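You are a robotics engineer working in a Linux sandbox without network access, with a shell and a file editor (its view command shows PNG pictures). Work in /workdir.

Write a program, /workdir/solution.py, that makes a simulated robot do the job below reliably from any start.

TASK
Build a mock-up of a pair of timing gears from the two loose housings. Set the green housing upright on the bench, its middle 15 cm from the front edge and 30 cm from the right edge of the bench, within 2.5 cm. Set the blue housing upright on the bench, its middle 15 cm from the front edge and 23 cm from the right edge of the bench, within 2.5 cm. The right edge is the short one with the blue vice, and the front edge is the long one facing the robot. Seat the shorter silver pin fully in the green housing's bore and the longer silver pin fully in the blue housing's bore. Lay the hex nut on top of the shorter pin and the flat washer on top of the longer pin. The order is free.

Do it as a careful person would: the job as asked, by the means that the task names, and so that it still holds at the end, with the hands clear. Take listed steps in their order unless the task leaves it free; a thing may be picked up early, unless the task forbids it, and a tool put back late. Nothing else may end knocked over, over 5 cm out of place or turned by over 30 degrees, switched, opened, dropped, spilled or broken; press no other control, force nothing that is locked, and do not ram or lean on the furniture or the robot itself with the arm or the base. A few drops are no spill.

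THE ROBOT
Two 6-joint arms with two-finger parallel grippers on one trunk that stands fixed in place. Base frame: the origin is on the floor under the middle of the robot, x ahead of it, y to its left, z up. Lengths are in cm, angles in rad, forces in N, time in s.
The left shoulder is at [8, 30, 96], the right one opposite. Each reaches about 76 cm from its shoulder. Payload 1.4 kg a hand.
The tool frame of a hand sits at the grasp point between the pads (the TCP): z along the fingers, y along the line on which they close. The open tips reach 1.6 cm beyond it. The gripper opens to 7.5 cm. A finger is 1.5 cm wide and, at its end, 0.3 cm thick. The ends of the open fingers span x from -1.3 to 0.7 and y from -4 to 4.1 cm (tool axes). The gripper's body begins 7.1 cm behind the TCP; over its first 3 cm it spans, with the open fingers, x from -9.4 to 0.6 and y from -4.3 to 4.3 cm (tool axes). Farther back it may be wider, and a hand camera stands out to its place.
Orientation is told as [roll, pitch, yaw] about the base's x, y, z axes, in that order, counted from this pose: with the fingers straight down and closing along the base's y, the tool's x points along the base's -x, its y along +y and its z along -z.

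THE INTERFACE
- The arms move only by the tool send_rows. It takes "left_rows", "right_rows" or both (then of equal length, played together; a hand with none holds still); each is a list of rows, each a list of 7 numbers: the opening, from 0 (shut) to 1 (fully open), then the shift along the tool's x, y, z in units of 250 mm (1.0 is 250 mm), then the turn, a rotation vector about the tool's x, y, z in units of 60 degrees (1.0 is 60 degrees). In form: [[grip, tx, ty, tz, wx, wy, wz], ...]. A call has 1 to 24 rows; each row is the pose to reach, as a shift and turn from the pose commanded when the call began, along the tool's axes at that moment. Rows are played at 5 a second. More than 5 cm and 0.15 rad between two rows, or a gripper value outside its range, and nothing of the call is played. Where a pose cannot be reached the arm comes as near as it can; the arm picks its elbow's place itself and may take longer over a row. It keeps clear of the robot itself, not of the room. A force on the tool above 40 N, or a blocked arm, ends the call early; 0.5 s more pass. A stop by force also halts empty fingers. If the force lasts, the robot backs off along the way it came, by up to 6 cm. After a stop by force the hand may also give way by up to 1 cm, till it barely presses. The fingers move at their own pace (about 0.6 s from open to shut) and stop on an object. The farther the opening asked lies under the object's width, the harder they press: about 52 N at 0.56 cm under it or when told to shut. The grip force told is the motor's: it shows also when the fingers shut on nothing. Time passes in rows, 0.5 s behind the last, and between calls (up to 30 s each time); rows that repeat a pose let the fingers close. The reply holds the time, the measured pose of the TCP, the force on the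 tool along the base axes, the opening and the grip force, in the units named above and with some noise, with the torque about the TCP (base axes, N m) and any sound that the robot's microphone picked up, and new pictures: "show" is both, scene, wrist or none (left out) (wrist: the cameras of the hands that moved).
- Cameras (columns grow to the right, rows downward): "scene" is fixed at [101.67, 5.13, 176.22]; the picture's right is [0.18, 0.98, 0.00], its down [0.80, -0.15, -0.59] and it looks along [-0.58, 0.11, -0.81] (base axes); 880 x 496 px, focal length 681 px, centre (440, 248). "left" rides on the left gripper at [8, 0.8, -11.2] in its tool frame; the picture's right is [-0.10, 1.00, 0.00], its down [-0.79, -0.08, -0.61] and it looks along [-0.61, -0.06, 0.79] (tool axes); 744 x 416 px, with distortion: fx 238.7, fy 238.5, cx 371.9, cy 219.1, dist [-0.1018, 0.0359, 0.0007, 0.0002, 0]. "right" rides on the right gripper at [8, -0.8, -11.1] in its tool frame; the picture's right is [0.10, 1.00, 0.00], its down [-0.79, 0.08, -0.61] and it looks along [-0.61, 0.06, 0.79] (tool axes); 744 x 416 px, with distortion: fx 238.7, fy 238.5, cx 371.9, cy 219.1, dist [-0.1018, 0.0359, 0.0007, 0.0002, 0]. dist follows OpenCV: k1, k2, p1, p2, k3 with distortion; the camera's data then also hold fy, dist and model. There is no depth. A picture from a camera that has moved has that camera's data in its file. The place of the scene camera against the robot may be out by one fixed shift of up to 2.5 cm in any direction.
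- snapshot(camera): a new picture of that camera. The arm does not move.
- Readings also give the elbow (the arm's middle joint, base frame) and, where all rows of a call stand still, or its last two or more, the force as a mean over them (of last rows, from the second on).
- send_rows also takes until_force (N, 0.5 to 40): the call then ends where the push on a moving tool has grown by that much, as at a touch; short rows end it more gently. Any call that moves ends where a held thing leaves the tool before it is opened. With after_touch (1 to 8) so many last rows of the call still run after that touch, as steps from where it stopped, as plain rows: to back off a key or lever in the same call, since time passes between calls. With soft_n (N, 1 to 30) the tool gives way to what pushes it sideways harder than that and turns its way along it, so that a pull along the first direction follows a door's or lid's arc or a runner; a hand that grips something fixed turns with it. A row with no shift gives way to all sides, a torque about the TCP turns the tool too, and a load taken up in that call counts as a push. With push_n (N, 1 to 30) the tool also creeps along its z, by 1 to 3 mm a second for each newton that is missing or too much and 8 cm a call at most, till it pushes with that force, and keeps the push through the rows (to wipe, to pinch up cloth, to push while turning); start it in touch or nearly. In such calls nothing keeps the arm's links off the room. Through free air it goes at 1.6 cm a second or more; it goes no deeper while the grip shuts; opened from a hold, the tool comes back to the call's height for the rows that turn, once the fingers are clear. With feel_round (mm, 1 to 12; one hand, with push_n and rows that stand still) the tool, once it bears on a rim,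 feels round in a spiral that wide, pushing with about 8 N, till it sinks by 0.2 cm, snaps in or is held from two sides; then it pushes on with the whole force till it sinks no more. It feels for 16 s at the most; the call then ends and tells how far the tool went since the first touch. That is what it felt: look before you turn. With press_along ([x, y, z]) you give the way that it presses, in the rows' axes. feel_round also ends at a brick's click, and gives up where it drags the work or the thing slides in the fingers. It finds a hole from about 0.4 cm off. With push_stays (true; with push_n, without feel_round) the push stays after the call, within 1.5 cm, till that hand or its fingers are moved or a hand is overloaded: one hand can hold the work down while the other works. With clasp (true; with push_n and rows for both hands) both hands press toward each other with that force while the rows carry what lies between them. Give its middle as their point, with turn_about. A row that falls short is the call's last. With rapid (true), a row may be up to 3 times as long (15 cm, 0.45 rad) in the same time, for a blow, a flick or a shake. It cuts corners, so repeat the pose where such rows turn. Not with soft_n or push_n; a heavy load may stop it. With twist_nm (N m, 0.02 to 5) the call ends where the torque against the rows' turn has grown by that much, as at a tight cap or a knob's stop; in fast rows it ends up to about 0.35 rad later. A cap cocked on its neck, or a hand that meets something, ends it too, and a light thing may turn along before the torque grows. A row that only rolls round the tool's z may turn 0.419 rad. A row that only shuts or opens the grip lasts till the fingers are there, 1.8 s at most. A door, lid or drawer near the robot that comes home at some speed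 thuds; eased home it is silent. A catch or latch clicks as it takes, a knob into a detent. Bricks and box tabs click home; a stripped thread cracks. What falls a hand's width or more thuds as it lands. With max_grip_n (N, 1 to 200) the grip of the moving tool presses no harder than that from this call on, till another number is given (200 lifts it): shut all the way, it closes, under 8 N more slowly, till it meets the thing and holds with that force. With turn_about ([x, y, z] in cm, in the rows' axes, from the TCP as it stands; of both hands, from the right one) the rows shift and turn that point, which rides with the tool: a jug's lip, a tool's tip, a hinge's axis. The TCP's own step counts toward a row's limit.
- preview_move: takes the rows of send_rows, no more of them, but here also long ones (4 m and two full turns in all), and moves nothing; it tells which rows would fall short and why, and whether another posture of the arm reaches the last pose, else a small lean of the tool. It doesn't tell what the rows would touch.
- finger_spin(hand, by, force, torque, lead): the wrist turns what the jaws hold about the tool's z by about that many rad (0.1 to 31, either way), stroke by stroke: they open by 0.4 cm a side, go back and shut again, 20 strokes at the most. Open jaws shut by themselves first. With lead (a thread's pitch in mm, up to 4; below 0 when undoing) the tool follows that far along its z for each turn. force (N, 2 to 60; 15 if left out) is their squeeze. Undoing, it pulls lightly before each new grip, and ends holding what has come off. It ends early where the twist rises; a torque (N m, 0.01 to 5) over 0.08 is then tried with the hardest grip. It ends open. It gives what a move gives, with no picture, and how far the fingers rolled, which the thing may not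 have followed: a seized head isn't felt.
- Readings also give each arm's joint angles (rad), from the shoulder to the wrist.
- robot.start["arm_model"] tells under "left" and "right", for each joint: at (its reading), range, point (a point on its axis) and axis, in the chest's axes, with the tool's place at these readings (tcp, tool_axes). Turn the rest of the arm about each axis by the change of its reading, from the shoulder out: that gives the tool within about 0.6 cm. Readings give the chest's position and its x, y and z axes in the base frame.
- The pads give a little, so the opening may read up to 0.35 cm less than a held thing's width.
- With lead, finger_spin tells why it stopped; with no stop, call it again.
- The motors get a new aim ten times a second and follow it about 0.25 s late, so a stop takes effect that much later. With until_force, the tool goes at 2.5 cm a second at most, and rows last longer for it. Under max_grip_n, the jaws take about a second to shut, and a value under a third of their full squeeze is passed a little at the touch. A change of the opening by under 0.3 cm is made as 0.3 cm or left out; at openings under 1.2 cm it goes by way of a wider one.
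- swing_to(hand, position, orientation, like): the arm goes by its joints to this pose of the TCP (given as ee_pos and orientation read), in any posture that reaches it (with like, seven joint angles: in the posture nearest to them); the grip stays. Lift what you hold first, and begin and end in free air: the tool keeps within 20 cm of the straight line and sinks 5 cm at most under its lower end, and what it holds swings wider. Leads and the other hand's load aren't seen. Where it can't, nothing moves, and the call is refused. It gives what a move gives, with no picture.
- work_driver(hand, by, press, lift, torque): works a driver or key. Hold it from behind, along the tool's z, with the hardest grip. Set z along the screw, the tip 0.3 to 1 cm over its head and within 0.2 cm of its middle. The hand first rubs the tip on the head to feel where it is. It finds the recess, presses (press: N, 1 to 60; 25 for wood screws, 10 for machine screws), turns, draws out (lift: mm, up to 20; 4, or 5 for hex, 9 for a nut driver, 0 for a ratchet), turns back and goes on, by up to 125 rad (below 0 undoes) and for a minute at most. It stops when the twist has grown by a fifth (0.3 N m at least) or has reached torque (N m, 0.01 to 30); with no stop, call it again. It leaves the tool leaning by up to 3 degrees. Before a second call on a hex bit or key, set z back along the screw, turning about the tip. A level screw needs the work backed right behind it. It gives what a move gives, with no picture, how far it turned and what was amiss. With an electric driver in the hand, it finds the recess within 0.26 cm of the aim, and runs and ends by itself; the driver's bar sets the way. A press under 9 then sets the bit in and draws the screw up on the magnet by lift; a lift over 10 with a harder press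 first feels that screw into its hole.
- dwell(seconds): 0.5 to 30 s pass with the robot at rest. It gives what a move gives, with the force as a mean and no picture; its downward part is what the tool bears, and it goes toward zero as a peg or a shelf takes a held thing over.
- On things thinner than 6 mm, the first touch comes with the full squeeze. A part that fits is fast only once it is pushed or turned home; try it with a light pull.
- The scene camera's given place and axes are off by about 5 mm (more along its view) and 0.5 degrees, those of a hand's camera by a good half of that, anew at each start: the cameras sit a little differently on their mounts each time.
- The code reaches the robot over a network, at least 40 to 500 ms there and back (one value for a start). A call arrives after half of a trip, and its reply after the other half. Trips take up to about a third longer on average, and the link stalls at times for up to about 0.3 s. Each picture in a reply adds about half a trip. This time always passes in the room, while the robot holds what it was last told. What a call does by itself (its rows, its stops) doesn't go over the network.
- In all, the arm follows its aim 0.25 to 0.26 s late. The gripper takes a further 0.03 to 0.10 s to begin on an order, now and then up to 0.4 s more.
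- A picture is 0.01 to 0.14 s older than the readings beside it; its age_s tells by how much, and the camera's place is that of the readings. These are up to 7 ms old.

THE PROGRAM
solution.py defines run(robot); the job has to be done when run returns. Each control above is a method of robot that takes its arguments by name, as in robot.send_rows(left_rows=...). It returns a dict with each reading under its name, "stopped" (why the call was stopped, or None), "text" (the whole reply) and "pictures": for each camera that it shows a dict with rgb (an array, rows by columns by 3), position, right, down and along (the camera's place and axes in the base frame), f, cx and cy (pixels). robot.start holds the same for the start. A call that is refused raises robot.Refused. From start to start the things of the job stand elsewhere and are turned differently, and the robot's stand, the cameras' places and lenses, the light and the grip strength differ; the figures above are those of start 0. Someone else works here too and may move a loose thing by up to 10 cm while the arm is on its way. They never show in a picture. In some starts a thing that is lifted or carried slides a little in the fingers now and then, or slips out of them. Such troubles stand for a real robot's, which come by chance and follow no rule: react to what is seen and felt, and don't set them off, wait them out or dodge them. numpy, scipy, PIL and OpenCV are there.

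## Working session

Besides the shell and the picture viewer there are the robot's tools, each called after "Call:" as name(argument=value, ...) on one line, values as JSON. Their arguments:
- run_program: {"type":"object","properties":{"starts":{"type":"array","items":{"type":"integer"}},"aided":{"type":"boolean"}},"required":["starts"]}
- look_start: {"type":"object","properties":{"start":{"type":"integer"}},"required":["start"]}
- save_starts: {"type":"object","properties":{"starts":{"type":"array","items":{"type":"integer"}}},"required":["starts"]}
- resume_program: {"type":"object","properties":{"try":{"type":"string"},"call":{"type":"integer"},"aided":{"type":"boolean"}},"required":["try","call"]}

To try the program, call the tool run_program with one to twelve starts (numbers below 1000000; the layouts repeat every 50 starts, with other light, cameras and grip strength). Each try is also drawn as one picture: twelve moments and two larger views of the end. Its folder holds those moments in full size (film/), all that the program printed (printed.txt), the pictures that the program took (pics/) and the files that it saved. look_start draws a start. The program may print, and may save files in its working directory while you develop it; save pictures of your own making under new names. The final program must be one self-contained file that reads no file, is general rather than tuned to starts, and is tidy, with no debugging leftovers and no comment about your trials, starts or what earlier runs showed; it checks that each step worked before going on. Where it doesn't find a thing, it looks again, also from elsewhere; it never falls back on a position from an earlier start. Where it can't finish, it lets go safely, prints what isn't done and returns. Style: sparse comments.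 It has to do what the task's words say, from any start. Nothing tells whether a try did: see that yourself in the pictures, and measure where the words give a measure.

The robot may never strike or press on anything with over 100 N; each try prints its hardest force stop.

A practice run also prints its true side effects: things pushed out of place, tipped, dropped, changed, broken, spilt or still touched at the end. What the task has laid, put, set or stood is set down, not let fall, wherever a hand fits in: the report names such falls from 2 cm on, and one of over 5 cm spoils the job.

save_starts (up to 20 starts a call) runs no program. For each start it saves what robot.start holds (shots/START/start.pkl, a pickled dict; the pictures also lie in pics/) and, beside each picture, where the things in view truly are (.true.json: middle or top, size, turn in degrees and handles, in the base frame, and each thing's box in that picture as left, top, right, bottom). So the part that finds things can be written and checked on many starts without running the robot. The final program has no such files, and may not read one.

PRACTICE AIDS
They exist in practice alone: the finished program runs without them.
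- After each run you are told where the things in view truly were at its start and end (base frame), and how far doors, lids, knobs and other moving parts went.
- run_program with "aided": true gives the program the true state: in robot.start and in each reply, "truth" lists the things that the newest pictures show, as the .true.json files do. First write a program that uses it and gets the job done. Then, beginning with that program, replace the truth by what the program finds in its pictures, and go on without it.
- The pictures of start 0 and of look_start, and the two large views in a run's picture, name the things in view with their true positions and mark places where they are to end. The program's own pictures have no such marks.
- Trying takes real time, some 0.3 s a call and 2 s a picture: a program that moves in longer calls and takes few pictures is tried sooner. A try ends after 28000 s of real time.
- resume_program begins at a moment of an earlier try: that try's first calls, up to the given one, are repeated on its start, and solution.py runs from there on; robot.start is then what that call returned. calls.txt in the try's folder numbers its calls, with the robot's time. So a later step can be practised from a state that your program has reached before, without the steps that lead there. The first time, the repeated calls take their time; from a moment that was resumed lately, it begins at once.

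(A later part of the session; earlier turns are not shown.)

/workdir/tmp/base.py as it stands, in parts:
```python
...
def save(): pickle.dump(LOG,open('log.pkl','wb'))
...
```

```bash
cd /workdir && cat src/f_world.py; ls runs/032_start46 runs/032_start46/pics | head -30; cat runs/032_start46/printed.txt
```

```text
# ---------------------------------------------------------------- what is known of the parts

class Part:
    """Its pose is a block of the filter: a foot point and a small turn on top of .turn, in its holder's frame."""

    def __init__(self, kind):
        self.kind = kind
        self.holder, self.turn = None, np.eye(3)
        self.tilt = 0.0  # of the fingers that took it
        self.known = False  # it has a place in the filter
        self.named = False  # a close view has shown that the thing there is this part
        self.sure = False  # a close view has shown it there, and none has missed it since
        self.turn_known = False
        self.rejected, self.failures = [], []


class World:
    FOUND = {"blue": 0.52, "green": 0.52, "long": 0.45, "short": 0.45, "nut": 0.38, "washer": 0.3}

    def __init__(self, robot):
        self.robot = robot
        self.estimate = Filter()
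        self.estimate.reset("scene", 0, [0.008] * 3 + [1.4] * 3)
        self.arms = [Arm(robot, name, self.estimate) for name in ("right", "left")]
        self.parts = {kind: Part(kind) for kind in SIZE}

    def known(self):
        return [part for part in self.parts.values() if part.known]

    def corner(self):
        """Where the bench's front and right edges meet; None until they are found."""
        return self.estimate.x[self.estimate.at["corner"]] if "corner" in self.estimate.at else None

    def area(self):
        """Where to search: the front right of the bench, or all that the arms reach."""
        corner = self.corner()
        return ([28, -45], [68, 45]) if corner is None else (corner - 1, corner + [34, 74])

    def pose(self, part, x=None):
        x = self.estimate.x if x is None else x
        block = x[self.estimate.at[part.kind]]
        p, R = block[:3], rot(block[3:]) @ part.turn
        if part.holder is None:
            return p, R
        tool, turned = part.holder.pose(x)
        return tool + turned @ p, turned @ R

    def place(self, part):
        return self.pose(part)[0]

    def hold(self, part, arm):
        """The fingers have shut on the part, which centres it between them and squares it to them."""
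        def in_tool(x):
            (tool, turned), p = arm.pose(x), self.pose(part, x)[0]
            return np.r_[(p - tool) @ turned * [1, 0, 1], 0, 0, 0]

        turn = arm.pose()[1].T @ self.pose(part)[1]
        self.estimate.replace(part.kind, in_tool, [part.kind] + arm.blocks, [0.06, 0.03, 0.06, 0.008, 0.015, 0.03])
        axis = turn[:, 2]
        part.holder, part.turn = arm, rot(np.cross(axis, unit(axis * [1, 0, 1]))) @ turn

    def let_go(self, part, level, sd=0.15):
        """The part should now stand upright with its foot at this level."""
        turn = self.pose(part)[1]
        self.estimate.replace(part.kind, lambda x: np.r_[self.pose(part, x)[0][:2], level, 0, 0, 0],
                              [part.kind] + part.holder.blocks, [sd, sd, 0, 0, 0, sd / 3])
        part.holder, part.turn, part.sure = None, rot(UP * np.arctan2(turn[1, 0], turn[0, 0])), False

    def follow_along(self, part, leader, sd):
        """The part stands on one axis with the leader."""
        i = self.estimate.at[part.kind]
        self.estimate.replace(part.kind, lambda x: np.r_[self.pose(leader, x)[0][:2], x[i[2:]]],
                              [part.kind, leader.kind] + (leader.holder.blocks if leader.holder else []),
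                              [sd, sd, 0, 0, 0, sd / 2])

    def seat(self, part):
        """The housing that this part stands in, if any."""
        for housing in map(self.parts.get, HOUSINGS if part.kind in PINS and not part.holder else ()):
            if housing.known and norm((self.place(housing) - self.place(part))[:2]) < 0.7:
                return housing
        return None

    def camera(self, arm, view):
        """The function that gives a view's true eye and axes from the unknowns, and the blocks that it uses."""
        if arm is not None:
            return arm.camera, list(arm.blocks)
        eye, axes, i = view.eye, view.axes, self.estimate.at["scene"]
        return lambda x: (eye + x[i[3:]], rot(x[i[:3]]) @ axes), ["scene"]

    def aim(self, view, x):
        view.eye, view.axes = view.camera(x)
        view.hand = (*view.arm.pose(x), view.arm.opening) if view.arm else None
        view.solids = {part: self.pose(part, x) for part in self.known()}

    def look(self, arm=None, targets=(), edges=False):
        """Takes a picture with that arm's camera, or the scene's, and learns from it."""
        name = arm.name if arm else "scene"
        view = View(self.robot.snapshot(camera=name)["pictures"][name])
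        view.arm = arm
        view.camera, view.blocks = self.camera(arm, view)
        if arm is None:
            self.estimate.fade("scene", 1, [0.001] * 3 + [0.1] * 3)
        elif arm.finger_views < 3 and arm.opening > 7:
            self.fit_fingers(view, arm)
        for pin in filter(self.seat, self.known()):
            self.follow_along(pin, self.seat(pin), 0.07)
        for part in targets:
            if part.holder and part.kind not in RINGS:
                self.follow_slide(view, part)
        parts = [part for part in self.known() if part.named or part in targets or part.kind in HOUSINGS]
        view.seen, missed = self.track(view, parts, targets)
        for part in missed:
            part.sure &= part.kind == "washer"  # too faint for one miss to count
        for part in view.seen if arm else []:
            part.sure = part.named = True
        if edges and self.corner() is not None:
            self.fit_edges(view)
        return view

    def follow_slide(self, view, part):
        """Shifts a held part down in the fingers if it shows clearly better there."""
        self.aim(view, self.estimate.x)
        (p, R), drops = self.pose(part), np.arange(0, 2.4, 0.05)
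        scores = likeness(view, part.kind, p - np.outer(drops, UP), R, part, edges_only=True)
        if scores.max() > max(scores[:5].max() + 0.06, 0.4):
            self.say("slid", drops[np.argmax(scores)])
            self.estimate.x[self.estimate.at[part.kind][:3]] -= drops[np.argmax(scores)] * UP @ part.holder.pose()[1]
            self.estimate.fade(part.kind, 1, [0.15, 0, 0.15, 0, 0.04, 0])

    def fit_fingers(self, view, arm):
        estimate, fingers = self.estimate, finger_outline(arm.opening)

        def predicted(x):
            eye, axes = arm.lens_in_tool(x)
            return view.lens((fingers - eye) @ axes)

        x = estimate.x
        uv = predicted(x)
        shifts = square(16, 1.0)[:, None, None, :2]
        level, inward = np.log(view.rgb.mean(2) + 25), 2 * normals(uv)
        darker = np.clip(sample(level, uv + shifts - inward) - sample(level, uv + shifts + inward), -0.4, 0.4)
        if darker.mean((1, 2)).max() < 0.15:
            return
        uv = uv + shifts[np.argmax(darker.mean((1, 2)))]
        for reach in (4, 3, 2):
            found, n, contrast = view.snap(uv, reach)
            x, cov = estimate.fit(lambda x: ((predicted(x) - found) * n).sum(-1).mean(-1), arm.blocks[2:], x,
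                                  0.5 + 0.03 / (contrast + 0.003))
            uv = predicted(x)
        estimate.x, estimate.cov = x, cov
        arm.finger_views += 1

    def fit_edges(self, view):
        """Fits all unknowns to the pieces of the bench's edges that show."""
        corner, estimate, spots, sides = self.corner(), self.estimate, [], []
        for axis, length in ((0, 66), (1, 24)):
            at = corner[axis] + np.arange(1.5, -1.6, -0.1)
            for start in corner[1 - axis] + np.arange(1, length, 6):
                profile = edge_profile(view, axis, at, (start, start + 6))
                spot = on_bench(np.roll([at[np.argmax(profile - 0.1 * np.abs(at - corner[axis]))], start + 3], axis))
                if profile.max() > 0.7 and view.steepness(spot) > 0.5:
                    spots.append(spot)
                    sides.append(axis)
        if len(spots) < 3:
            return
        spots, sides = np.array(spots), np.array(sides)
        rays = (spots - view.eye) @ view.axes

        def misfit(x):
            eye, axes = view.camera(x)
            d = rays @ axes.T
            hits = eye + d * (BENCH - eye[2]) / d[:, 2:]
            return hits[np.arange(len(sides)), sides] - x[estimate.at["corner"][sides]]

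        self.say("edges", np.array([misfit(estimate.x)[sides == k].mean() if (sides == k).any() else np.nan for k in (0, 1)]), np.bincount(sides))
        estimate.x, estimate.cov = estimate.fit(misfit, view.blocks + ["corner"], estimate.x,
                                                0.15 / view.steepness(spots), 0.25 ** 2 * (sides == sides[:, None]))
        self.aim(view, estimate.x)

    def mistaken(self, view, part, spot):
        """Whether the thing at this spot may rather be the part's look-alike."""
        other = self.parts.get(LOOKS_LIKE.get(part.kind))
        if other is None or other.sure:
            return False
        if part.kind in PINS:  # only a close view tells their lengths apart
            return view.arm is not None and which_pin(view, spot) != part.kind
        solids, view.solids = view.solids, {key: pose for key, pose in view.solids.items() if key not in (part, other)}
        rival = likeness(view, other.kind, on_bench(spot) + square(1.2, 0.1)).max()
        own = likeness(view, part.kind, on_bench(spot) + square(0.6, 0.1)).max()
        view.solids = solids
        self.note(part, "rival", rival - own, 0)
        return rival > own

    def track(self, view, parts, targets):
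        """Finds the parts near where they are expected and fits all unknowns to them; gives the seen and missed."""
        estimate = self.estimate
        x, cov = estimate.x.copy(), estimate.cov.copy()
        seen, missed = [], []
        for part in parts:
            self.aim(view, x)
            p, R = view.solids[part]
            height, names = SIZE[part.kind][1], view.blocks + [part.kind]
            edges = p + outline(part.kind, (view.eye - p) @ R, corners=False) @ R.T
            share, scale = view.shows(edges[:, 1], part).mean(), view.pixels(p)
            sharpness = scale * min(0.8, 1.3 * view.steepness(p)) if part.kind in RINGS else scale
            faint = sharpness < 5 if view.arm else part.kind == "washer" and p[2] > BENCH + 1
            if share < 0.35 or (part not in targets and (faint or part.kind in RINGS and share < 0.7)):
                continue

            def pixel(x, offset=np.zeros(3)):
                (eye, axes), (p, R) = view.camera(x), self.pose(part, x)
                return view.lens((p + R[:, 2] * height + offset - eye) @ axes)

            expected, slope = estimate.linear(pixel, x, names)
            noise = (1 + (0.07 * scale) ** 2) * np.eye(2)
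            spread = slope @ cov @ slope.T + noise
            reach = np.clip(3.5 * np.sqrt(np.linalg.eigvalsh(spread)[1]) / scale, 0.8, 6)
            if reach > 2 and part.kind not in HOUSINGS and part not in targets:
                continue
            sight = unit(p - view.eye)
            across = unit(np.cross(view.axes[:, 1], sight))
            offsets = square(reach, max(0.8 / scale, reach / 30)) @ [across, np.cross(sight, across), sight]
            shifts = pixel(x, offsets) - expected
            surprise = np.sqrt((shifts @ np.linalg.inv(spread) * shifts).sum(1))
            scores = likeness(view, part.kind, p + offsets, R, part, edges_only=part.named)
            twin = self.parts.get(LOOKS_LIKE.get(part.kind))
            if twin in view.solids and twin.sure:
                top = view.project(view.solids[twin][0] + UP * SIZE[twin.kind][1])
                scores[(norm(expected + shifts - top) < 1.3 * scale) & (surprise > 1.5)] = 0
            stacked = self.seat(part) or not part.holder and p[2] > BENCH + 1
            if part.kind not in HOUSINGS and (stacked or part not in targets):
                scores[surprise > 4] = 0
            best = np.argmax(scores - 0.025 * np.minimum(surprise, 6))
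            self.note(part, "", scores[best], surprise[best])
            ray = p + offsets[best] - view.eye
            if (scores[best] < self.FOUND[part.kind] + 0.15 * (surprise[best] > 4.5) or view.arm and not part.named
                    and self.mistaken(view, part, view.eye + ray * (BENCH - view.eye[2]) / ray[2])):
                missed += [part] if share > 0.7 else []
                continue
            if surprise[best] > 4.5:
                doubt = [0.5, 0.05, 0.5, 0, 0.15, 0] if part.holder else [0.6, 0.6, 0, 0, 0, 0.15]
                estimate.fade(part.kind, 1, doubt)
                i = estimate.at[part.kind]
                cov[i, i] += np.square(doubt)
                slope = estimate.linear(pixel, x, names)[1]
                spread = slope @ cov @ slope.T + noise
            gain = cov @ slope.T @ np.linalg.inv(spread)
            x, cov = x + gain @ shifts[best], cov - gain @ slope @ cov
            seen.append(part)
        for part in list(seen):  # a ring that is up in the air shows that its pin is under it
            pin = self.parts[GOES_ON[part.kind]] if part.kind in RINGS and not part.holder else None
            if pin in parts and pin not in seen and self.place(part)[2] > BENCH + 1:
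                seen.append(pin)
        self.fit_outlines(view, seen, x)
        self.aim(view, estimate.x)
        for part in seen:
            if not part.turn_known and (part.kind in HOUSINGS or part.kind == "nut"):
                p, R = view.solids.pop(part)
                if part.holder is None and view.pixels(p) > (10 if part.kind == "nut" else 0):
                    part.turn, part.turn_known = best_turn(view, part.kind, p, R), True
                    i = estimate.at[part.kind][5]
                    estimate.x[i], estimate.cov[i, i] = 0, 0.1 ** 2
                view.solids[part] = p, R
        return seen, [part for part in missed if part not in seen]

    def fit_outlines(self, view, parts, x):
        for reach in (3, 2, 2):
            self.aim(view, x)
            pieces, sd, shared = [], [], []
            for part in parts:
                p, R = view.solids[part]
                local = outline(part.kind, (view.eye - p) @ R, part.turn_known)
                local = local[view.shows(p + local @ R.T, part).all(1)]
                if len(local) > 2:
                    found, n, contrast = view.snap(view.project(p + local @ R.T), reach)
                    pieces.append((part, local, found, n))
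                    sd.append(0.4 + 0.6 * view.noise / (contrast + 1e-4))
                    outward = np.sign(((found - found.mean((0, 1))) * n).sum((1, 2)))
                    shared.append(np.c_[0.2 * n.mean(1), 0.25 * outward])
            if not pieces:
                return

            def misfit(x):
                eye, axes = view.camera(x)
                out = []
                for part, local, found, n in pieces:
                    p, R = self.pose(part, x)
                    out.append(((view.lens((p + local @ R.T - eye) @ axes) - found) * n).sum(-1).mean(-1))
                return np.concatenate(out)

            names = view.blocks + [part.kind for part in parts]
            x, cov = self.estimate.fit(misfit, names, x, np.concatenate(sd), block_diag(*[s @ s.T for s in shared]))
        self.estimate.x, self.estimate.cov = x, cov

    def search(self, view, part, near=None):
        """Looks for a part all over the bench, or near a spot; if it is there, it is known from now on."""
        self.aim(view, self.estimate.x)
        view.solids = {other: pose for other, pose in view.solids.items() if other is not part and other.sure}
        low, high = self.area()
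        if near is not None:
            low, high = np.maximum(low, near[:2] - 13), np.minimum(high, near[:2] + 13)
        spots, scores = scan(view, part.kind, low, high)
        if part.kind in RINGS:
            scores -= 0.05 * np.maximum(spots[:, 0] - self.corner()[0] - 24, 0)
        for other, (p, _) in view.solids.items():
            away = norm(spots - on_bench(p))
            nested = {other.kind, part.kind} & set(HOUSINGS) and {other.kind, part.kind} & set(PINS)
            scores[(away < SIZE[other.kind][0] + SIZE[part.kind][0]) & (away > (0.7 if nested else -1))] = 0
        for p in part.rejected:
            scores[norm(spots - p) < 1.5] = 0
        while scores.max(initial=0) > self.FOUND[part.kind] + 0.05:
            spot = spots[np.argmax(scores)]
            self.note(part, "*", scores.max(), 0)
            if not self.mistaken(view, part, spot):
                self.put(view, part, spot)
                return True
            scores[norm(spots - spot) < 2] = 0
        return False

    def put(self, view, part, spot):
        """Starts the part's block at a spot seen in this view, and as unsure as that view's pose is."""
        ray = (spot - view.eye) @ view.axes

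        def where(x):
            eye, axes = view.camera(x)
            d = axes @ ray
            return np.r_[eye + d * (BENCH - eye[2]) / d[2], 0, 0, 0]

        self.estimate.reset(part.kind, 0, np.zeros(6))
        self.estimate.replace(part.kind, where, view.blocks, [0.3, 0.3, 0, 0, 0, 0])
        part.turn, part.known = np.eye(3), True
        part.named = part.sure = part.turn_known = False
        self.track(view, [part], [part])
runs/032_start46:
calls.txt
film
film.png
pics
printed.txt
solution.py

runs/032_start46/pics:
000_left.json
000_left.png
000_right.json
000_right.png
000_scene.json
000_scene.png
005_scene.json
005_scene.png
007_right.json
007_right.png
010_scene.json
010_scene.png
012_left.json
012_left.png
015_scene.json
015_scene.png
017_right.json
017_right.png
019_right.json
019_right.png
022_scene.json
Not done: the washer is not in its place (the blue housing has moved)
```

```bash
cd /workdir && cat runs/032_start46/calls.txt | sed -n 150,260p | cut -c1-200; ls runs/032_start46/pics | grep png | tr '\n' ' '
```

```text
150 240.8 s send_rows
151 242.9 s send_rows
152 244.9 s send_rows
153 248.5 s send_rows
154 251.3 s send_rows
155 253.5 s send_rows
156 253.6 s snapshot
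157 255.6 s send_rows
158 255.7 s snapshot
159 257.1 s send_rows
160 258.2 s send_rows
161 259.2 s send_rows
162 261.8 s send_rows
163 261.8 s snapshot
164 265.9 s send_rows
165 265.9 s snapshot
166 270.2 s send_rows
167 270.2 s snapshot
168 273.0 s send_rows
169 273.0 s snapshot
170 274.7 s send_rows
171 275.9 s send_rows
172 277.1 s send_rows
173 278.2 s send_rows
174 279.0 s send_rows
175 280.0 s send_rows
176 280.0 s snapshot
177 281.9 s send_rows
178 283.2 s send_rows
179 285.2 s send_rows
180 287.8 s send_rows
181 290.8 s send_rows
182 293.2 s send_rows
183 293.3 s snapshot
184 295.6 s send_rows
185 296.6 s send_rows
186 300.0 s send_rows
187 300.0 s snapshot
188 304.2 s send_rows
189 304.3 s snapshot
190 306.2 s send_rows
191 307.3 s send_rows
192 308.5 s send_rows
193 309.7 s send_rows
194 310.6 s send_rows
195 313.2 s send_rows
196 313.3 s snapshot
197 315.4 s send_rows
198 318.6 s send_rows
199 318.6 s snapshot
200 322.9 s send_rows
201 322.9 s snapshot
202 325.6 s send_rows
203 325.7 s snapshot
204 327.4 s send_rows
205 328.6 s send_rows
206 329.7 s send_rows
207 330.9 s send_rows
208 331.7 s send_rows
209 332.6 s send_rows
210 332.7 s snapshot
211 334.8 s send_rows
212 336.2 s send_rows
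213 338.2 s send_rows
214 340.4 s send_rows
215 343.3 s send_rows
216 346.1 s send_rows
217 346.2 s snapshot
218 348.6 s send_rows
219 349.6 s send_rows
220 352.9 s send_rows
221 353.0 s snapshot
222 357.1 s send_rows
223 357.2 s snapshot
224 359.2 s send_rows
225 360.4 s send_rows
226 361.4 s send_rows
227 364.0 s send_rows
228 364.0 s snapshot
229 366.1 s send_rows
230 369.1 s send_rows
231 369.2 s snapshot
232 372.8 s send_rows
233 372.9 s snapshot
234 375.8 s send_rows
235 375.9 s snapshot
236 379.1 s send_rows
237 379.2 s snapshot
238 381.9 s send_rows
239 382.0 s snapshot
240 383.6 s send_rows
241 384.8 s send_rows
242 386.0 s send_rows
243 387.1 s send_rows
244 387.9 s send_rows
245 388.9 s send_rows
246 388.9 s snapshot
247 391.1 s send_rows
248 392.4 s send_rows
249 394.4 s send_rows
250 396.6 s send_rows
251 399.6 s send_rows
252 402.4 s send_rows
253 402.4 s snapshot
254 404.7 s send_rows
255 408.1 s send_rows
256 408.2 s snapshot
257 412.3 s send_rows
258 412.4 s snapshot
259 414.1 s send_rows
260 415.2 s send_rows
000_left.png 000_right.png 000_scene.png 005_scene.png 007_right.png 010_scene.png 012_left.png 015_scene.png 017_right.png 019_right.png 022_scene.png 023_scene.png 025_right.png 028_scene.png 030_left.png 033_scene.png 035_left.png 038_scene.png 041_right.png 043_right.png 046_right.png 048_right.png 050_right.png 053_right.png 055_right.png 067_right.png 073_right.png 077_scene.png 079_left.png 082_left.png 089_left.png 095_left.png 099_scene.png 101_right.png 103_right.png 116_right.png 120_right.png 122_right.png 124_right.png 135_right.png 137_scene.png 139_left.png 141_left.png 149_left.png 153_left.png 155_left.png 157_left.png 170_left.png 172_scene.png 174_left.png 176_left.png 185_left.png 187_left.png 193_left.png 195_scene.png 197_right.png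 199_right.png 207_right.png 214_right.png 219_right.png 221_right.png 229_right.png 232_scene.png 234_right.png 236_right.png 243_right.png 251_right.png 255_right.png 258_right.png 263_right.png 266_scene.png 268_right.png 270_right.png 272_right.png 274_right.png 282_right.png 289_right.png 292_right.png 295_right.png 301_right.png 304_scene.png 306_right.png 308_right.png 310_right.png 312_right.png 319_right.png 327_right.png 330_right.png 332_right.png 339_right.png 342_scene.png 344_right.png 346_right.png 353_right.png 361_right.png 364_right.png 366_right.png 371_right.png 374_scene.png 375_scene.png 377_right.png 379_right.png 
```

View /workdir/runs/032_start46/film.png

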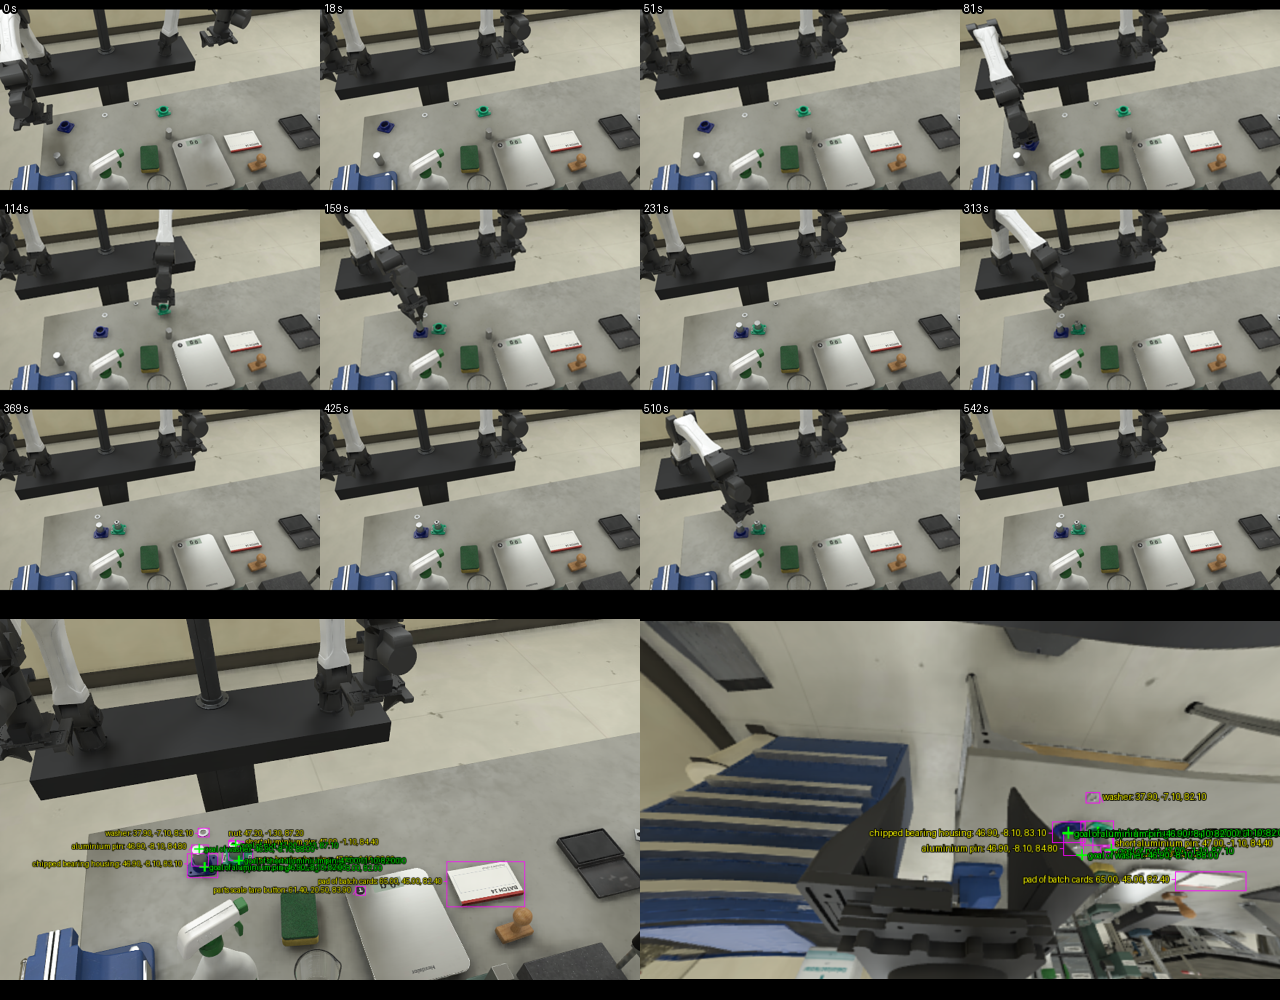

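```bash
cd /workdir && python3 -c "
from PIL import Image
ids=[214,251,255,289,327,361]
ims=[Image.open(f'runs/032_start46/pics/{i}_right.png') for i in ids]
W,H=ims[0].size
o=Image.new('RGB',(W*2,H*3))
for k,im in enumerate(ims): o.paste(im,((k%2)*W,(k//2)*H))
o.save('tmp/a.png')
"; cat dev/hook.py; cat build.sh
```

```text
# ======== dev hook
import pickle, copy, traceback, time
np.set_printoptions(precision=2, suppress=True, linewidth=200)
TN={'spare bearing housing':'green','chipped bearing housing':'blue','short aluminium pin':'short','aluminium pin':'long','nut':'nut','washer':'washer'}
class Tap:
    def __init__(s, robot):
        s.r=robot; s.start=robot.start; s.Refused=robot.Refused; s.calls=[]; s.truth={}; s.npic=0; s.take(s.start)
    def take(s, rep):
        for t in rep.get('truth') or []:
            if t['name'] in TN: s.truth[TN[t['name']]]=t
        s.last=rep
    def __getattr__(s, name):
        def call(**kw):
            rep=getattr(s.r,name)(**kw); s.take(rep)
            small={k:v for k,v in rep.items() if k not in('pictures','truth')}
            s.calls.append((name,kw,small,{k:(t['centre'],t.get('tilt'),t.get('yaw')) for k,t in s.truth.items()}))
            if rep['stopped']: OUT.append('   !! stopped call %d: %s'%(len(s.calls),rep['stopped']))
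            return rep
        return call
OUT=[];LOOKS=[];EVENTS=[]
def _say(s,*a):
    t=s.robot.truth; extra=''
    if a[0]=='edges': NOTES.append('edges %s %s'%a[1:]); return
    if NOTES: OUT.append('     also '+' '.join(NOTES)); NOTES.clear()
    if a[0] in('TROUBLE','slipped'): EVENTS.append(' '.join(map(str,a[1:3])) if a[0]=='TROUBLE' else 'SLIP')
    cur=getattr(s,'_cur',None)
    if cur and t and cur in t and a[0] not in('plan','find'):
        c=np.array(t[cur]['centre'],float)
        ref=np.array(t[GOES_ON[cur]]['centre'],float) if cur in GOES_ON else np.zeros(3)
        extra=' | T %s z%.2f tilt %s'%((c-ref)[:2],c[2]-82-SIZE[cur][1]/2,t[cur].get('tilt'))
    OUT.append('%d '%len(s.robot.calls)+' '.join('%.2f'%x if isinstance(x,float) else str(x) for x in a)+extra)
World.say=_say
def _rel(s,pin,yaw):
    p,R=s.pose(pin);o=rot(UP*yaw)[:,0];h=s.below(pin)[0]
    return (p-1.25*unit(o-R[:,2]*(o@R[:,2]))+1.25*o-s.place(h)-UP*SIZE[h.kind][1])@rot(UP*yaw)
Job.rel=_rel
_take=Job.take
def take(s,part,*a,**k):
    s._cur=part.kind; return _take(s,part,*a,**k)
Job.take=take
NOTES=[]
World.note=lambda s,p,tag,sc,su:NOTES.append('%s%s %.2f/%.1f'%(p.kind[:2],tag,sc,su))
_look=World.look
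def state(s):
    def plain(o): return {k:(v.name if isinstance(v,Arm) else v) for k,v in o.__dict__.items() if k not in('estimate','robot')}
    return copy.deepcopy(dict(est=s.estimate.__dict__,arms=[plain(a) for a in s.arms],parts=[plain(p) for p in s.parts.values()]))
def look(s,arm=None,targets=(),edges=False):
    if NOTES: OUT.append('     also '+' '.join(NOTES)); NOTES.clear()
    st=state(s); p0=arm.pose()[0] if arm else 0
    v=_look(s,arm,targets,edges)
    pic=s.robot.last['pictures'][arm.name if arm else 'scene']
    LOOKS.append(dict(state=st,arm=arm and arm.name,targets=[t.kind for t in targets],edges=edges,call=len(s.robot.calls),truth=copy.deepcopy(s.robot.truth),pic={**pic,'rgb':cv2.imencode('.png',pic['rgb'])[1]},rep={k:x for k,x in s.robot.last.items() if k not in('pictures','truth')}))
    OUT.append('     L%d %s %s jump %s'%(len(LOOKS)-1,arm.name[0] if arm else 's',' '.join(NOTES),arm.pose()[0]-p0 if arm else '')); NOTES.clear()
    return v
World.look=look
MOVES=[]
def _wrap(name):
    f=getattr(Arm,name)
    def g(s,a,*k):
        p0=s.pose()[0];r=f(s,a,*k);want=p0+a if name=='nudge' else a[-1][0]
        MOVES.append((name,len(s.robot.calls),want-p0,s.pose()[0]-want,s.bearing(p0)));return r
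    setattr(Arm,name,g)
for _n in('follow','shift','nudge'): _wrap(_n)
_run=run
def run(robot):
    tap=Tap(robot);t0=time.process_time()
    try: _run(tap)
    except Exception:
        OUT.append(traceback.format_exc()); print(OUT[-1][-400:])
    st={k:v for k,v in robot.start.items()}
    pickle.dump(dict(start=st,calls=tap.calls,looks=LOOKS,moves=MOVES),open('log.pkl','wb'))
    open('out.txt','w').write('\n'.join(OUT)+'\n')
    T=tap.truth
    if len(T)==6:
        b=[t for t in robot.start['truth'] if 'bench' in t['name']][0]['top'];c={k:np.array(t['centre'],float) for k,t in T.items()}
        print(' '.join('%s %.1f'%(k,norm(c[k][:2]-[b[0]-14,b[1]-60]-FROM_EDGES[k])) for k in HOUSINGS),' '.join('%s %.1f z%.1f'%(k,norm((c[k]-c[o])[:2]),c[k][2]-82) for k,o in GOES_ON.items()))
    print('looks',len(LOOKS),'cpu %.0f'%(time.process_time()-t0),EVENTS)
#!/bin/bash
# build.sh [dev]
cd /workdir
if [ "$1" = dev ]; then cat src/[a-z]_*.py dev/hook.py > solution.py
else cat src/[a-z]_*.py | grep -v -E '^\s*self\.(say|note)\(' > solution.py; fi
python3 -m py_compile solution.py
```

View /workdir/tmp/a.png

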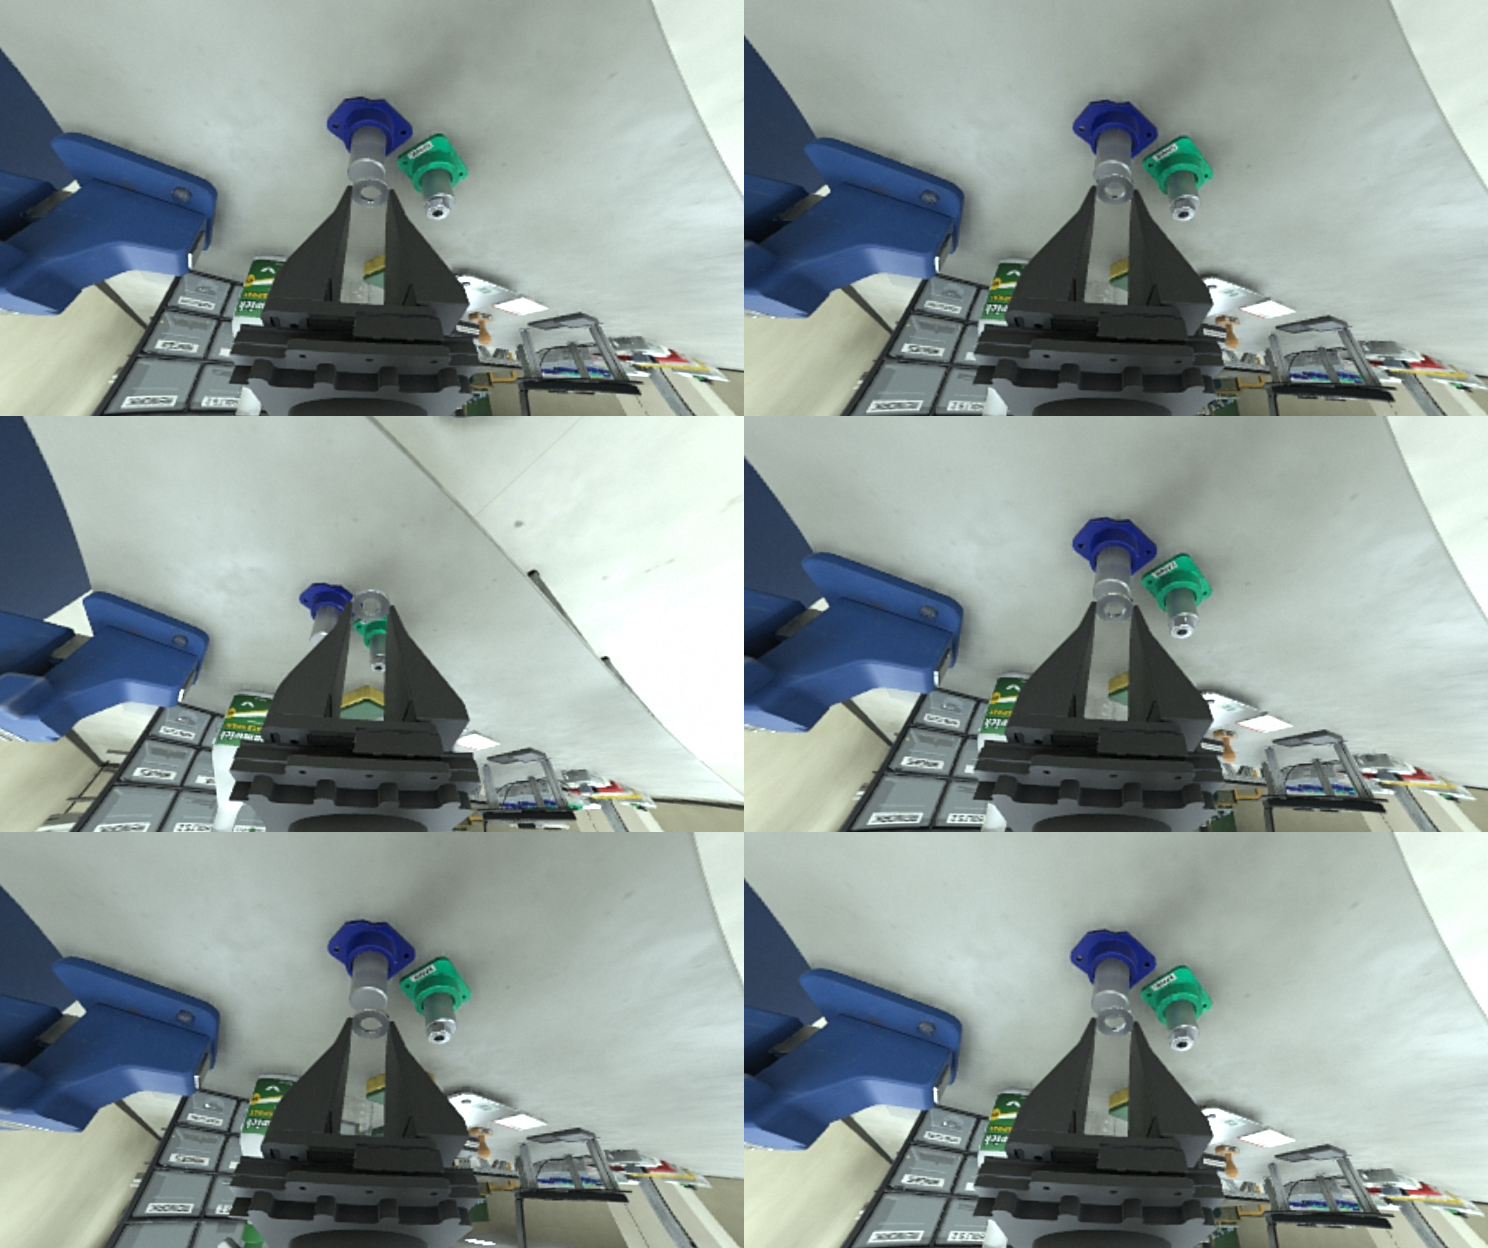

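```bash
cd /workdir && cp solution.py tmp/solution_032.py && ./build.sh dev && cat src/b_view.py src/c_find.py
```

```text
# ---------------------------------------------------------------- pictures

def sample(image, uv):
    flat = uv.reshape(-1, 2).astype(np.float32)
    count = len(flat)
    flat = np.pad(flat, ((0, 512 - count % 512), (0, 0))).reshape(-1, 512, 2)
    out = cv2.remap(image, flat, None, cv2.INTER_LINEAR, borderMode=cv2.BORDER_REPLICATE)
    return out.reshape(-1, *image.shape[2:])[:count].reshape(*uv.shape[:-1], *image.shape[2:])


def blur(image, sigma):
    return cv2.GaussianBlur(image, (0, 0), sigma)


def normals(uv):
    t = unit(np.gradient(uv, axis=-2))
    return np.stack([t[..., 1], -t[..., 0]], -1)


class View:
    """A picture with its lens, its pose (eye, axes) and a field of edge directions."""

    def __init__(self, picture):
        self.eye = np.array(picture["position"], float)
        told = np.array([picture["right"], picture["down"], picture["along"]]).T
        self.axes = Rotation.from_matrix(told).as_matrix()
        self.focal = np.array([picture["f"], picture.get("fy", picture["f"])])
        self.centre = np.array([picture["cx"], picture["cy"]]) - 0.5
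        self.dist = np.array(picture.get("dist", np.zeros(5)), float)
        self.rgb = blur(picture["rgb"].astype(np.float32), 0.6)
        self.hand = None
        self.solids = {}
        log = np.log(self.rgb + 25)
        gx, gy = (cv2.Sobel(log, cv2.CV_32F, dx, 1 - dx, ksize=3, scale=1 / 8) for dx in (1, 0))
        xx, yy, xy = (blur((a * b).mean(2), 0.7) for a, b in ((gx, gx), (gy, gy), (gx, gy)))
        self.noise = float(np.sqrt(np.percentile(xx + yy, 30)))
        floor = (2.2 * self.noise) ** 2 + 0.006 ** 2
        self.field = np.dstack([xx - yy, 2 * xy, xx + yy]) / (xx + yy + floor)[..., None]

    def lens(self, local):
        z = np.maximum(local[..., 2], 1e-3)
        x, y = np.clip(local[..., 0] / z, -3, 3), np.clip(local[..., 1] / z, -3, 3)
        k1, k2, p1, p2, k3 = self.dist
        r2 = x * x + y * y
        gain = 1 + r2 * (k1 + r2 * (k2 + r2 * k3))
        u = x * gain + 2 * p1 * x * y + p2 * (r2 + 2 * x * x)
        v = y * gain + p1 * (r2 + 2 * y * y) + 2 * p2 * x * y
        return np.stack([u, v], -1) * self.focal + self.centre

    def project(self, points):
        return self.lens((points - self.eye) @ self.axes)

    def pixels(self, points):
        """Pixels to a cm at these points."""
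        return self.focal[0] / norm(points - self.eye)

    def steepness(self, points):
        return unit(self.eye - points)[..., 2]

    def shows(self, points, but=None):
        """Which points are in the picture and hidden neither by the camera's hand nor by a known part."""
        uv = self.project(points)
        seen = (uv > 3).all(-1) & (uv < np.array(self.rgb.shape[1::-1]) - 4).all(-1)
        if self.hand is not None:
            p, R, opening = self.hand
            for faces in hand_solids(opening):
                seen &= ~pierces((self.eye - p) @ R, (points - p) @ R, faces)
        for part, (p, R) in self.solids.items():
            if part is not but:
                radius, height = SIZE[part.kind]
                seen &= ~blocked((self.eye - p) @ R, (points - p) @ R, radius + 0.06, 0, height + 0.04)
        return seen

    def agreement(self, uv, n):
        """Per piece of outline: 1 where the picture has an edge along it, -1 across it, else 0."""
        f = sample(self.field, uv)
        return (f[..., 0] * (n[..., 0] ** 2 - n[..., 1] ** 2) + f[..., 1] * 2 * n[..., 0] * n[..., 1]).mean(-1)

    def snap(self, uv, reach):
        """Moves each piece of outline onto the nearest edge; gives it with its normals and contrast."""
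        n = normals(uv)
        t = np.arange(-reach - 0.75, reach + 0.76, 0.25)
        profile = sample(self.rgb, uv[:, :, None] + t[:, None] * n[:, :, None]).mean(1)
        slope = np.sqrt(((profile[:, 4:] - profile[:, :-4]) ** 2).mean(-1))
        t = t[3:-3]
        before, here, after = slope[:, :-2], slope[:, 1:-1], slope[:, 2:]
        peaks = here * ((here >= before) & (here >= after))
        best = np.argmax(peaks * np.exp(-(t / reach) ** 2), 1)
        at = np.arange(len(uv)), best
        bend = np.minimum(before[at] - 2 * here[at] + after[at], -1e-9)
        offset = t[best] + 0.125 * np.clip((before[at] - after[at]) / bend, -1, 1)
        return uv + offset[:, None, None] * n, n, peaks[at] / (profile.mean((1, 2)) + 25)


# ---------------------------------------------------------------- outlines (pieces of 4 points)

def arc(radius, z, start, end, pieces):
    a = (start + (end - start) * (np.arange(4 * pieces) + 0.5) / (4 * pieces)).reshape(pieces, 4)
    return np.stack([radius * np.cos(a), radius * np.sin(a), np.full_like(a, z)], -1)


def ring(radius, z, pieces):
    return arc(radius, z, 0, 2 * np.pi, pieces)


def line(p, q, pieces):
    t = ((np.arange(4 * pieces) + 0.5) / (4 * pieces)).reshape(pieces, 4, 1)
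    return np.array(p) * (1 - t) + np.array(q) * t


def blocked(eye, points, radius, z0, z1):
    """Whether an upright cylinder round the origin stands between the eye and the points."""
    d = points - eye
    rise = np.where(np.abs(d[..., 2]) < 1e-6, 1e-6, d[..., 2])
    ta, tb = (z0 - eye[2]) / rise, (z1 - eye[2]) / rise
    lo, hi = np.maximum(np.minimum(ta, tb), 0), np.minimum(np.maximum(ta, tb), 1)
    nearest = np.clip(-(d[..., :2] @ eye[:2]) / ((d[..., :2] ** 2).sum(-1) + 1e-9), lo, hi)
    return (lo < hi) & (norm(eye[:2] + nearest[..., None] * d[..., :2]) < radius)


def pierces(eye, points, faces):
    """Whether the solid {x: faces[:, :3] @ x <= faces[:, 3]} stands between the eye and the points."""
    rate = (points - eye) @ faces[:, :3].T
    t = (faces[:, 3] - faces[:, :3] @ eye) / np.where(np.abs(rate) < 1e-6, 1e-6, rate)
    return np.where(rate <= -1e-6, t, 0).max(-1) < np.where(rate > -1e-6, t, 1).min(-1).clip(max=1)


def hand_solids(opening):
    inner = opening / 2 - 0.08
    solids = [np.array([[1, 0, 0, 1.0], [-1, 0, 0, 9.4], [0, 1, 0, 6.3], [0, -1, 0, 6.3], [0, 0, 1, -4.4]])]
    for side in (1, -1):
        solids.append(np.array([[1, 0, 0, 0.75], [0, 0, 1, 1.75], [0, -side, 0, -inner],
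                                [0, side, 0.3, inner + 1.0], [-1, 0, 1, 2.3]]))
    return solids


def finger_outline(opening):
    """Both fingers as their hand's camera sees them, in the tool frame; the normals point inward."""
    front = [(0.62, 1.68, -3.4), (0.62, 0.8, -1.4), (0.62, 0.46, 0.3), (0.62, 0.26, 1.5)]
    back = [(-0.49, 0.02, 1.6), (-0.86, 0.02, 1.2), (-1.49, 0.02, 0.5), (-2.1, 0.02, -0.3)]
    pieces = [line(p, q, 2) for edge in (front, back) for p, q in zip(edge, edge[1:])]
    one = np.vstack(pieces + [line((0.54, 0.18, 1.6), (0.54, 0.04, 1.6), 1)]) + [0, opening / 2, 0]
    return np.vstack([one, one[:, ::-1] * [1, -1, 1]])


def flange_outline(kind, eye):
    a, b, top = FLANGE
    corners = np.array([[a, -b], [a, b], [-a, b], [-a, -b], [a, -b]])
    out = []
    for i, (p, q) in enumerate(zip(corners, corners[1:])):
        along = unit(q - p)
        p, q = p + 0.8 * along, q - 0.8 * along
        if kind == "blue":  # one corner is chipped: leave out both that it may be
            p, q = p + 1.3 * along * (i % 2 == 0), q - 1.4 * along * (i % 2 == 1)
        z = 0.0 if (eye[:2] - p) @ [along[1], -along[0]] > 0 else top
        out.append(line([*p, z], [*q, z], 3))
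    out = np.vstack(out)
    radius, height = SIZE[kind]
    return out[~blocked(eye, out, radius + 0.15, 0, height + 0.15).any(1)]


def outline(kind, eye, corners=True):
    """The edges of a part seen from eye, both in the part's frame (origin in the middle of its foot)."""
    radius, height = SIZE[kind]
    if kind == "washer":
        return np.vstack([ring(radius, height, 10), ring(0.65, height, 6)])
    if kind == "nut":
        tips = [(0.93 * np.cos(a), 0.93 * np.sin(a), height - 0.05) for a in np.arange(7) * np.pi / 3]
        flats = [line(p, q, 2) for p, q in zip(tips, tips[1:])]
        return np.vstack([ring(0.42, height, 6)] + (flats if corners else [ring(radius, height - 0.05, 6)]))
    facing = np.arctan2(eye[1], eye[0])
    half = np.arccos(min(radius / (norm(eye[:2]) + 1e-9), 1))

    def flanks(z0, z1, pieces):
        feet = [radius * np.array([np.cos(a), np.sin(a)]) for a in (facing + half, facing - half)]
        return [line([*foot, z0], [*foot, z1], pieces) for foot in feet if half > 0.7]

    if kind in HOUSINGS:
        back = arc(radius, height - 0.05, facing + half, facing - half + 2 * np.pi, 5)
        out = [ring(BORE, height, 12), back] + flanks(0.9, height - 0.1, 1)
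        return np.vstack(out + ([flange_outline(kind, eye)] if corners else []))
    out = flanks(0.2, height - 0.2, 4)
    for z, face_seen in ((height, eye[2] > height + 1), (0.0, eye[2] < -1)):
        if face_seen:
            out.append(ring(radius - 0.03, z, 10))
        elif half > 0.7:
            out.append(arc(radius - 0.02, z, facing - half, facing + half, 5))
    return np.vstack(out or [ring(radius, height, 10)])


# ---------------------------------------------------------------- searching a picture

def edge_profile(view, axis, at, span):
    """How much of each bench-plane line {axis: at} over the span shows as an edge."""
    along = np.arange(*span, 0.4)
    best = np.zeros(len(at))
    for turn in np.radians([-1.5, -0.75, 0, 0.75, 1.5]):
        xy = np.empty((len(at), len(along), 2))
        xy[..., axis] = at[:, None] + turn * (along - along.mean())
        xy[..., 1 - axis] = along
        uv = view.project(on_bench(xy))
        seen = view.shows(on_bench(xy))
        agree = view.agreement(uv[:, :, None], normals(uv)[:, :, None])
        best = np.maximum(best, (agree * seen).sum(1) / np.maximum(seen.sum(1), 0.4 * len(along)))
    return blur(best[None], 1.0)[0]


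def find_edge(views, axis, inside, span):
    """The straight edge that the most views agree on, going down the axis from inside the bench."""
    at = np.arange(inside, inside - 30, -0.1)
    profiles = np.array([edge_profile(view, axis, at, span) for view in views])
    votes = cv2.dilate(profiles, np.ones((1, 19))) > 0.45
    if votes.sum(0).max() < min(len(views), 2):
        return None
    first = np.argmax(votes.sum(0))
    near = slice(max(first - 9, 0), first + 19)
    return at[near][np.argmax(profiles[votes[:, first], near], 1)].mean()


def tinted(rgb, kind):
    r, g, b = np.moveaxis(rgb + 10, -1, 0)
    if kind == "green":
        return (g > 1.3 * r) & (b > 1.12 * r) & (g > 1.05 * b)
    return (b > 1.25 * g) & (b > 1.25 * r) & (g < 1.2 * r)


def likeness(view, kind, spots, R=np.eye(3), but=None, edges_only=False):
    """How well the part, turned by R and with its foot at each of the nearby spots, fits the picture."""
    radius, height = SIZE[kind]

    def place(points):
        return spots[:, None, None] + points @ R.T

    def colours(points):
        return sample(view.rgb, view.project(place(points)))

    def shades(*radii, z=height):
        return np.log(colours(np.vstack([ring(r, z, 3) for r in radii])) + 10).mean(-1).reshape(len(spots), -1)

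    def visible_mean(values, points, least):
        seen = view.shows(place(points)[:, :, 1], but)
        return (values * seen).sum(1) / np.maximum(seen.sum(1), least * seen.shape[1])

    edges = outline(kind, (view.eye - spots.mean(0)) @ R, corners=False)
    uv = view.project(place(edges))
    agreement = view.agreement(uv, normals(uv[len(uv) // 2]))
    score = visible_mean(agreement, edges, 0.4 if edges_only else 0.7)
    if kind == "washer" and spots[:, 2].mean() > BENCH + 3:  # the bare pin has the same rim, but no hole
        score = np.minimum(score, visible_mean(agreement[:, -6:], edges[-6:], 0.4))
    if kind in HOUSINGS:
        body = np.vstack([ring(radius - 0.2, height, 6), ring(2.2, 0.4, 4)])
        colour = visible_mean(tinted(colours(body), kind).mean(-1), body, 0.4)
        return 0.5 * score + 0.5 * colour - tinted(colours(ring(5.0, 0.5, 6)), kind).mean((1, 2))
    if edges_only:
        return score
    outside = shades(1.9 if kind in RINGS else 2.2, z=0.2)
    around = np.median(outside, 1)[:, None]
    face = shades(0.75 * radius) - around
    if kind in PINS:
        busy = sample(view.field[..., 2], view.project(place(ring(0.3, height, 1)))).mean((1, 2))
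        return score - 0.15 * busy - np.clip(-np.median(face, 1) - 0.25, 0, 0.5)
    score -= 1.5 * np.clip(np.percentile(np.abs(outside - around), 65, axis=1) - 0.04, 0, 0.25)
    hole = (shades(0.1) - around).mean(1)
    if kind == "nut":
        face = np.median(face, 1)
        return score + 0.7 * np.clip(np.maximum(face, 0) / 2 - hole - 0.72, -0.7, 0.1) - 2 * np.clip(-face, 0, 0.3)
    darkest = np.percentile(shades(0.1, 0.25, 0.45, 0.65, 0.9) - around, 15, axis=1)
    score -= 2 * np.clip(-darkest - 0.2, 0, 0.3) + 2 * np.clip(hole - 0.05, 0, 0.3)
    return score + 0.5 * np.clip(np.percentile(face, 20, axis=1), 0, 0.2)


def scan(view, kind, low, high):
    """Scores of the upright part at the spots of a grid on the bench."""
    step = 0.4 if kind in HOUSINGS else 0.2
    tile = grid(np.arange(0, 4, step), np.arange(0, 4, step))
    spots, scores = [np.zeros((0, 3))], [np.zeros(0)]
    for corner in grid(np.arange(low[0], high[0], 4), np.arange(low[1], high[1], 4)):
        some = on_bench(corner + tile)
        top = some + UP * SIZE[kind][1]
        some = some[view.shows(top) & (view.pixels(top) * view.steepness(top) > (2.4 if kind in RINGS else 1.2))]
        if kind in HOUSINGS and len(some):
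            rims = some[:, None] + ring(SIZE[kind][0] - 0.2, SIZE[kind][1], 2).reshape(-1, 3)
            some = some[tinted(sample(view.rgb, view.project(rims)), kind).any(1)]
        if len(some):
            spots.append(some)
            scores.append(likeness(view, kind, some))
    return np.vstack(spots), np.concatenate(scores)


def which_pin(view, spot):
    """Which pin stands near this spot, by the height of its rim over its foot; None if that isn't clear."""
    def best(points, spots):
        uv = view.project(spots[:, None, None] + points)
        scores = view.agreement(uv, normals(uv[len(uv) // 2])).mean(1)
        return spots[np.argmax(scores)], scores.max()

    def level(points):
        uv = view.project(points)
        found, n, _ = view.snap(uv, 2)
        off, rate = (((end - uv) * n).sum(-1).mean(-1) for end in (found, view.project(points + UP)))
        return points[0, 0, 2] + off @ rate / (rate @ rate)

    radius, eye = SIZE["long"][0], view.eye - spot
    facing, half = np.arctan2(eye[1], eye[0]), np.arccos(min(radius / norm(eye[:2]), 1))
    base, rim = arc(radius - 0.02, 0, facing - half, facing + half, 8), ring(radius - 0.03, 0, 10)
    flanks = [line(p + UP * 0.2, p + UP * 4.2, 3) for p in (base[0, 0], base[-1, -1])]
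    foot, foot_fit = best(np.vstack([base] + flanks), on_bench(spot) + square(2.0, 0.07))
    top, top_fit = best(rim, foot + UP * np.arange(4.0, 6.6, 0.05)[:, None])
    length = level(top + rim) - level(foot + base) + 0.08  # with the chamfers
    excess = length - (SIZE["long"][1] + SIZE["short"][1]) / 2
    if 0.17 < abs(excess) < 1.2 and min(foot_fit, top_fit) > 0.35:
        return "long" if excess > 0 else "short"
    return None


def best_turn(view, kind, p, R):
    """R turned about the part's axis so that the flange or the nut's flats fit the picture."""
    turns = [R @ rot(UP * a) for a in np.radians(np.arange(0, 60 if kind == "nut" else 180, 4))]
    scores = []
    for turn in turns:
        eye = (view.eye - p) @ turn
        points = p + (outline(kind, eye) if kind == "nut" else flange_outline(kind, eye)) @ turn.T
        uv = view.project(points)
        scores.append((view.agreement(uv, normals(uv)) * view.shows(points[:, 1])).sum())
    return turns[np.argmax(scores)]
```

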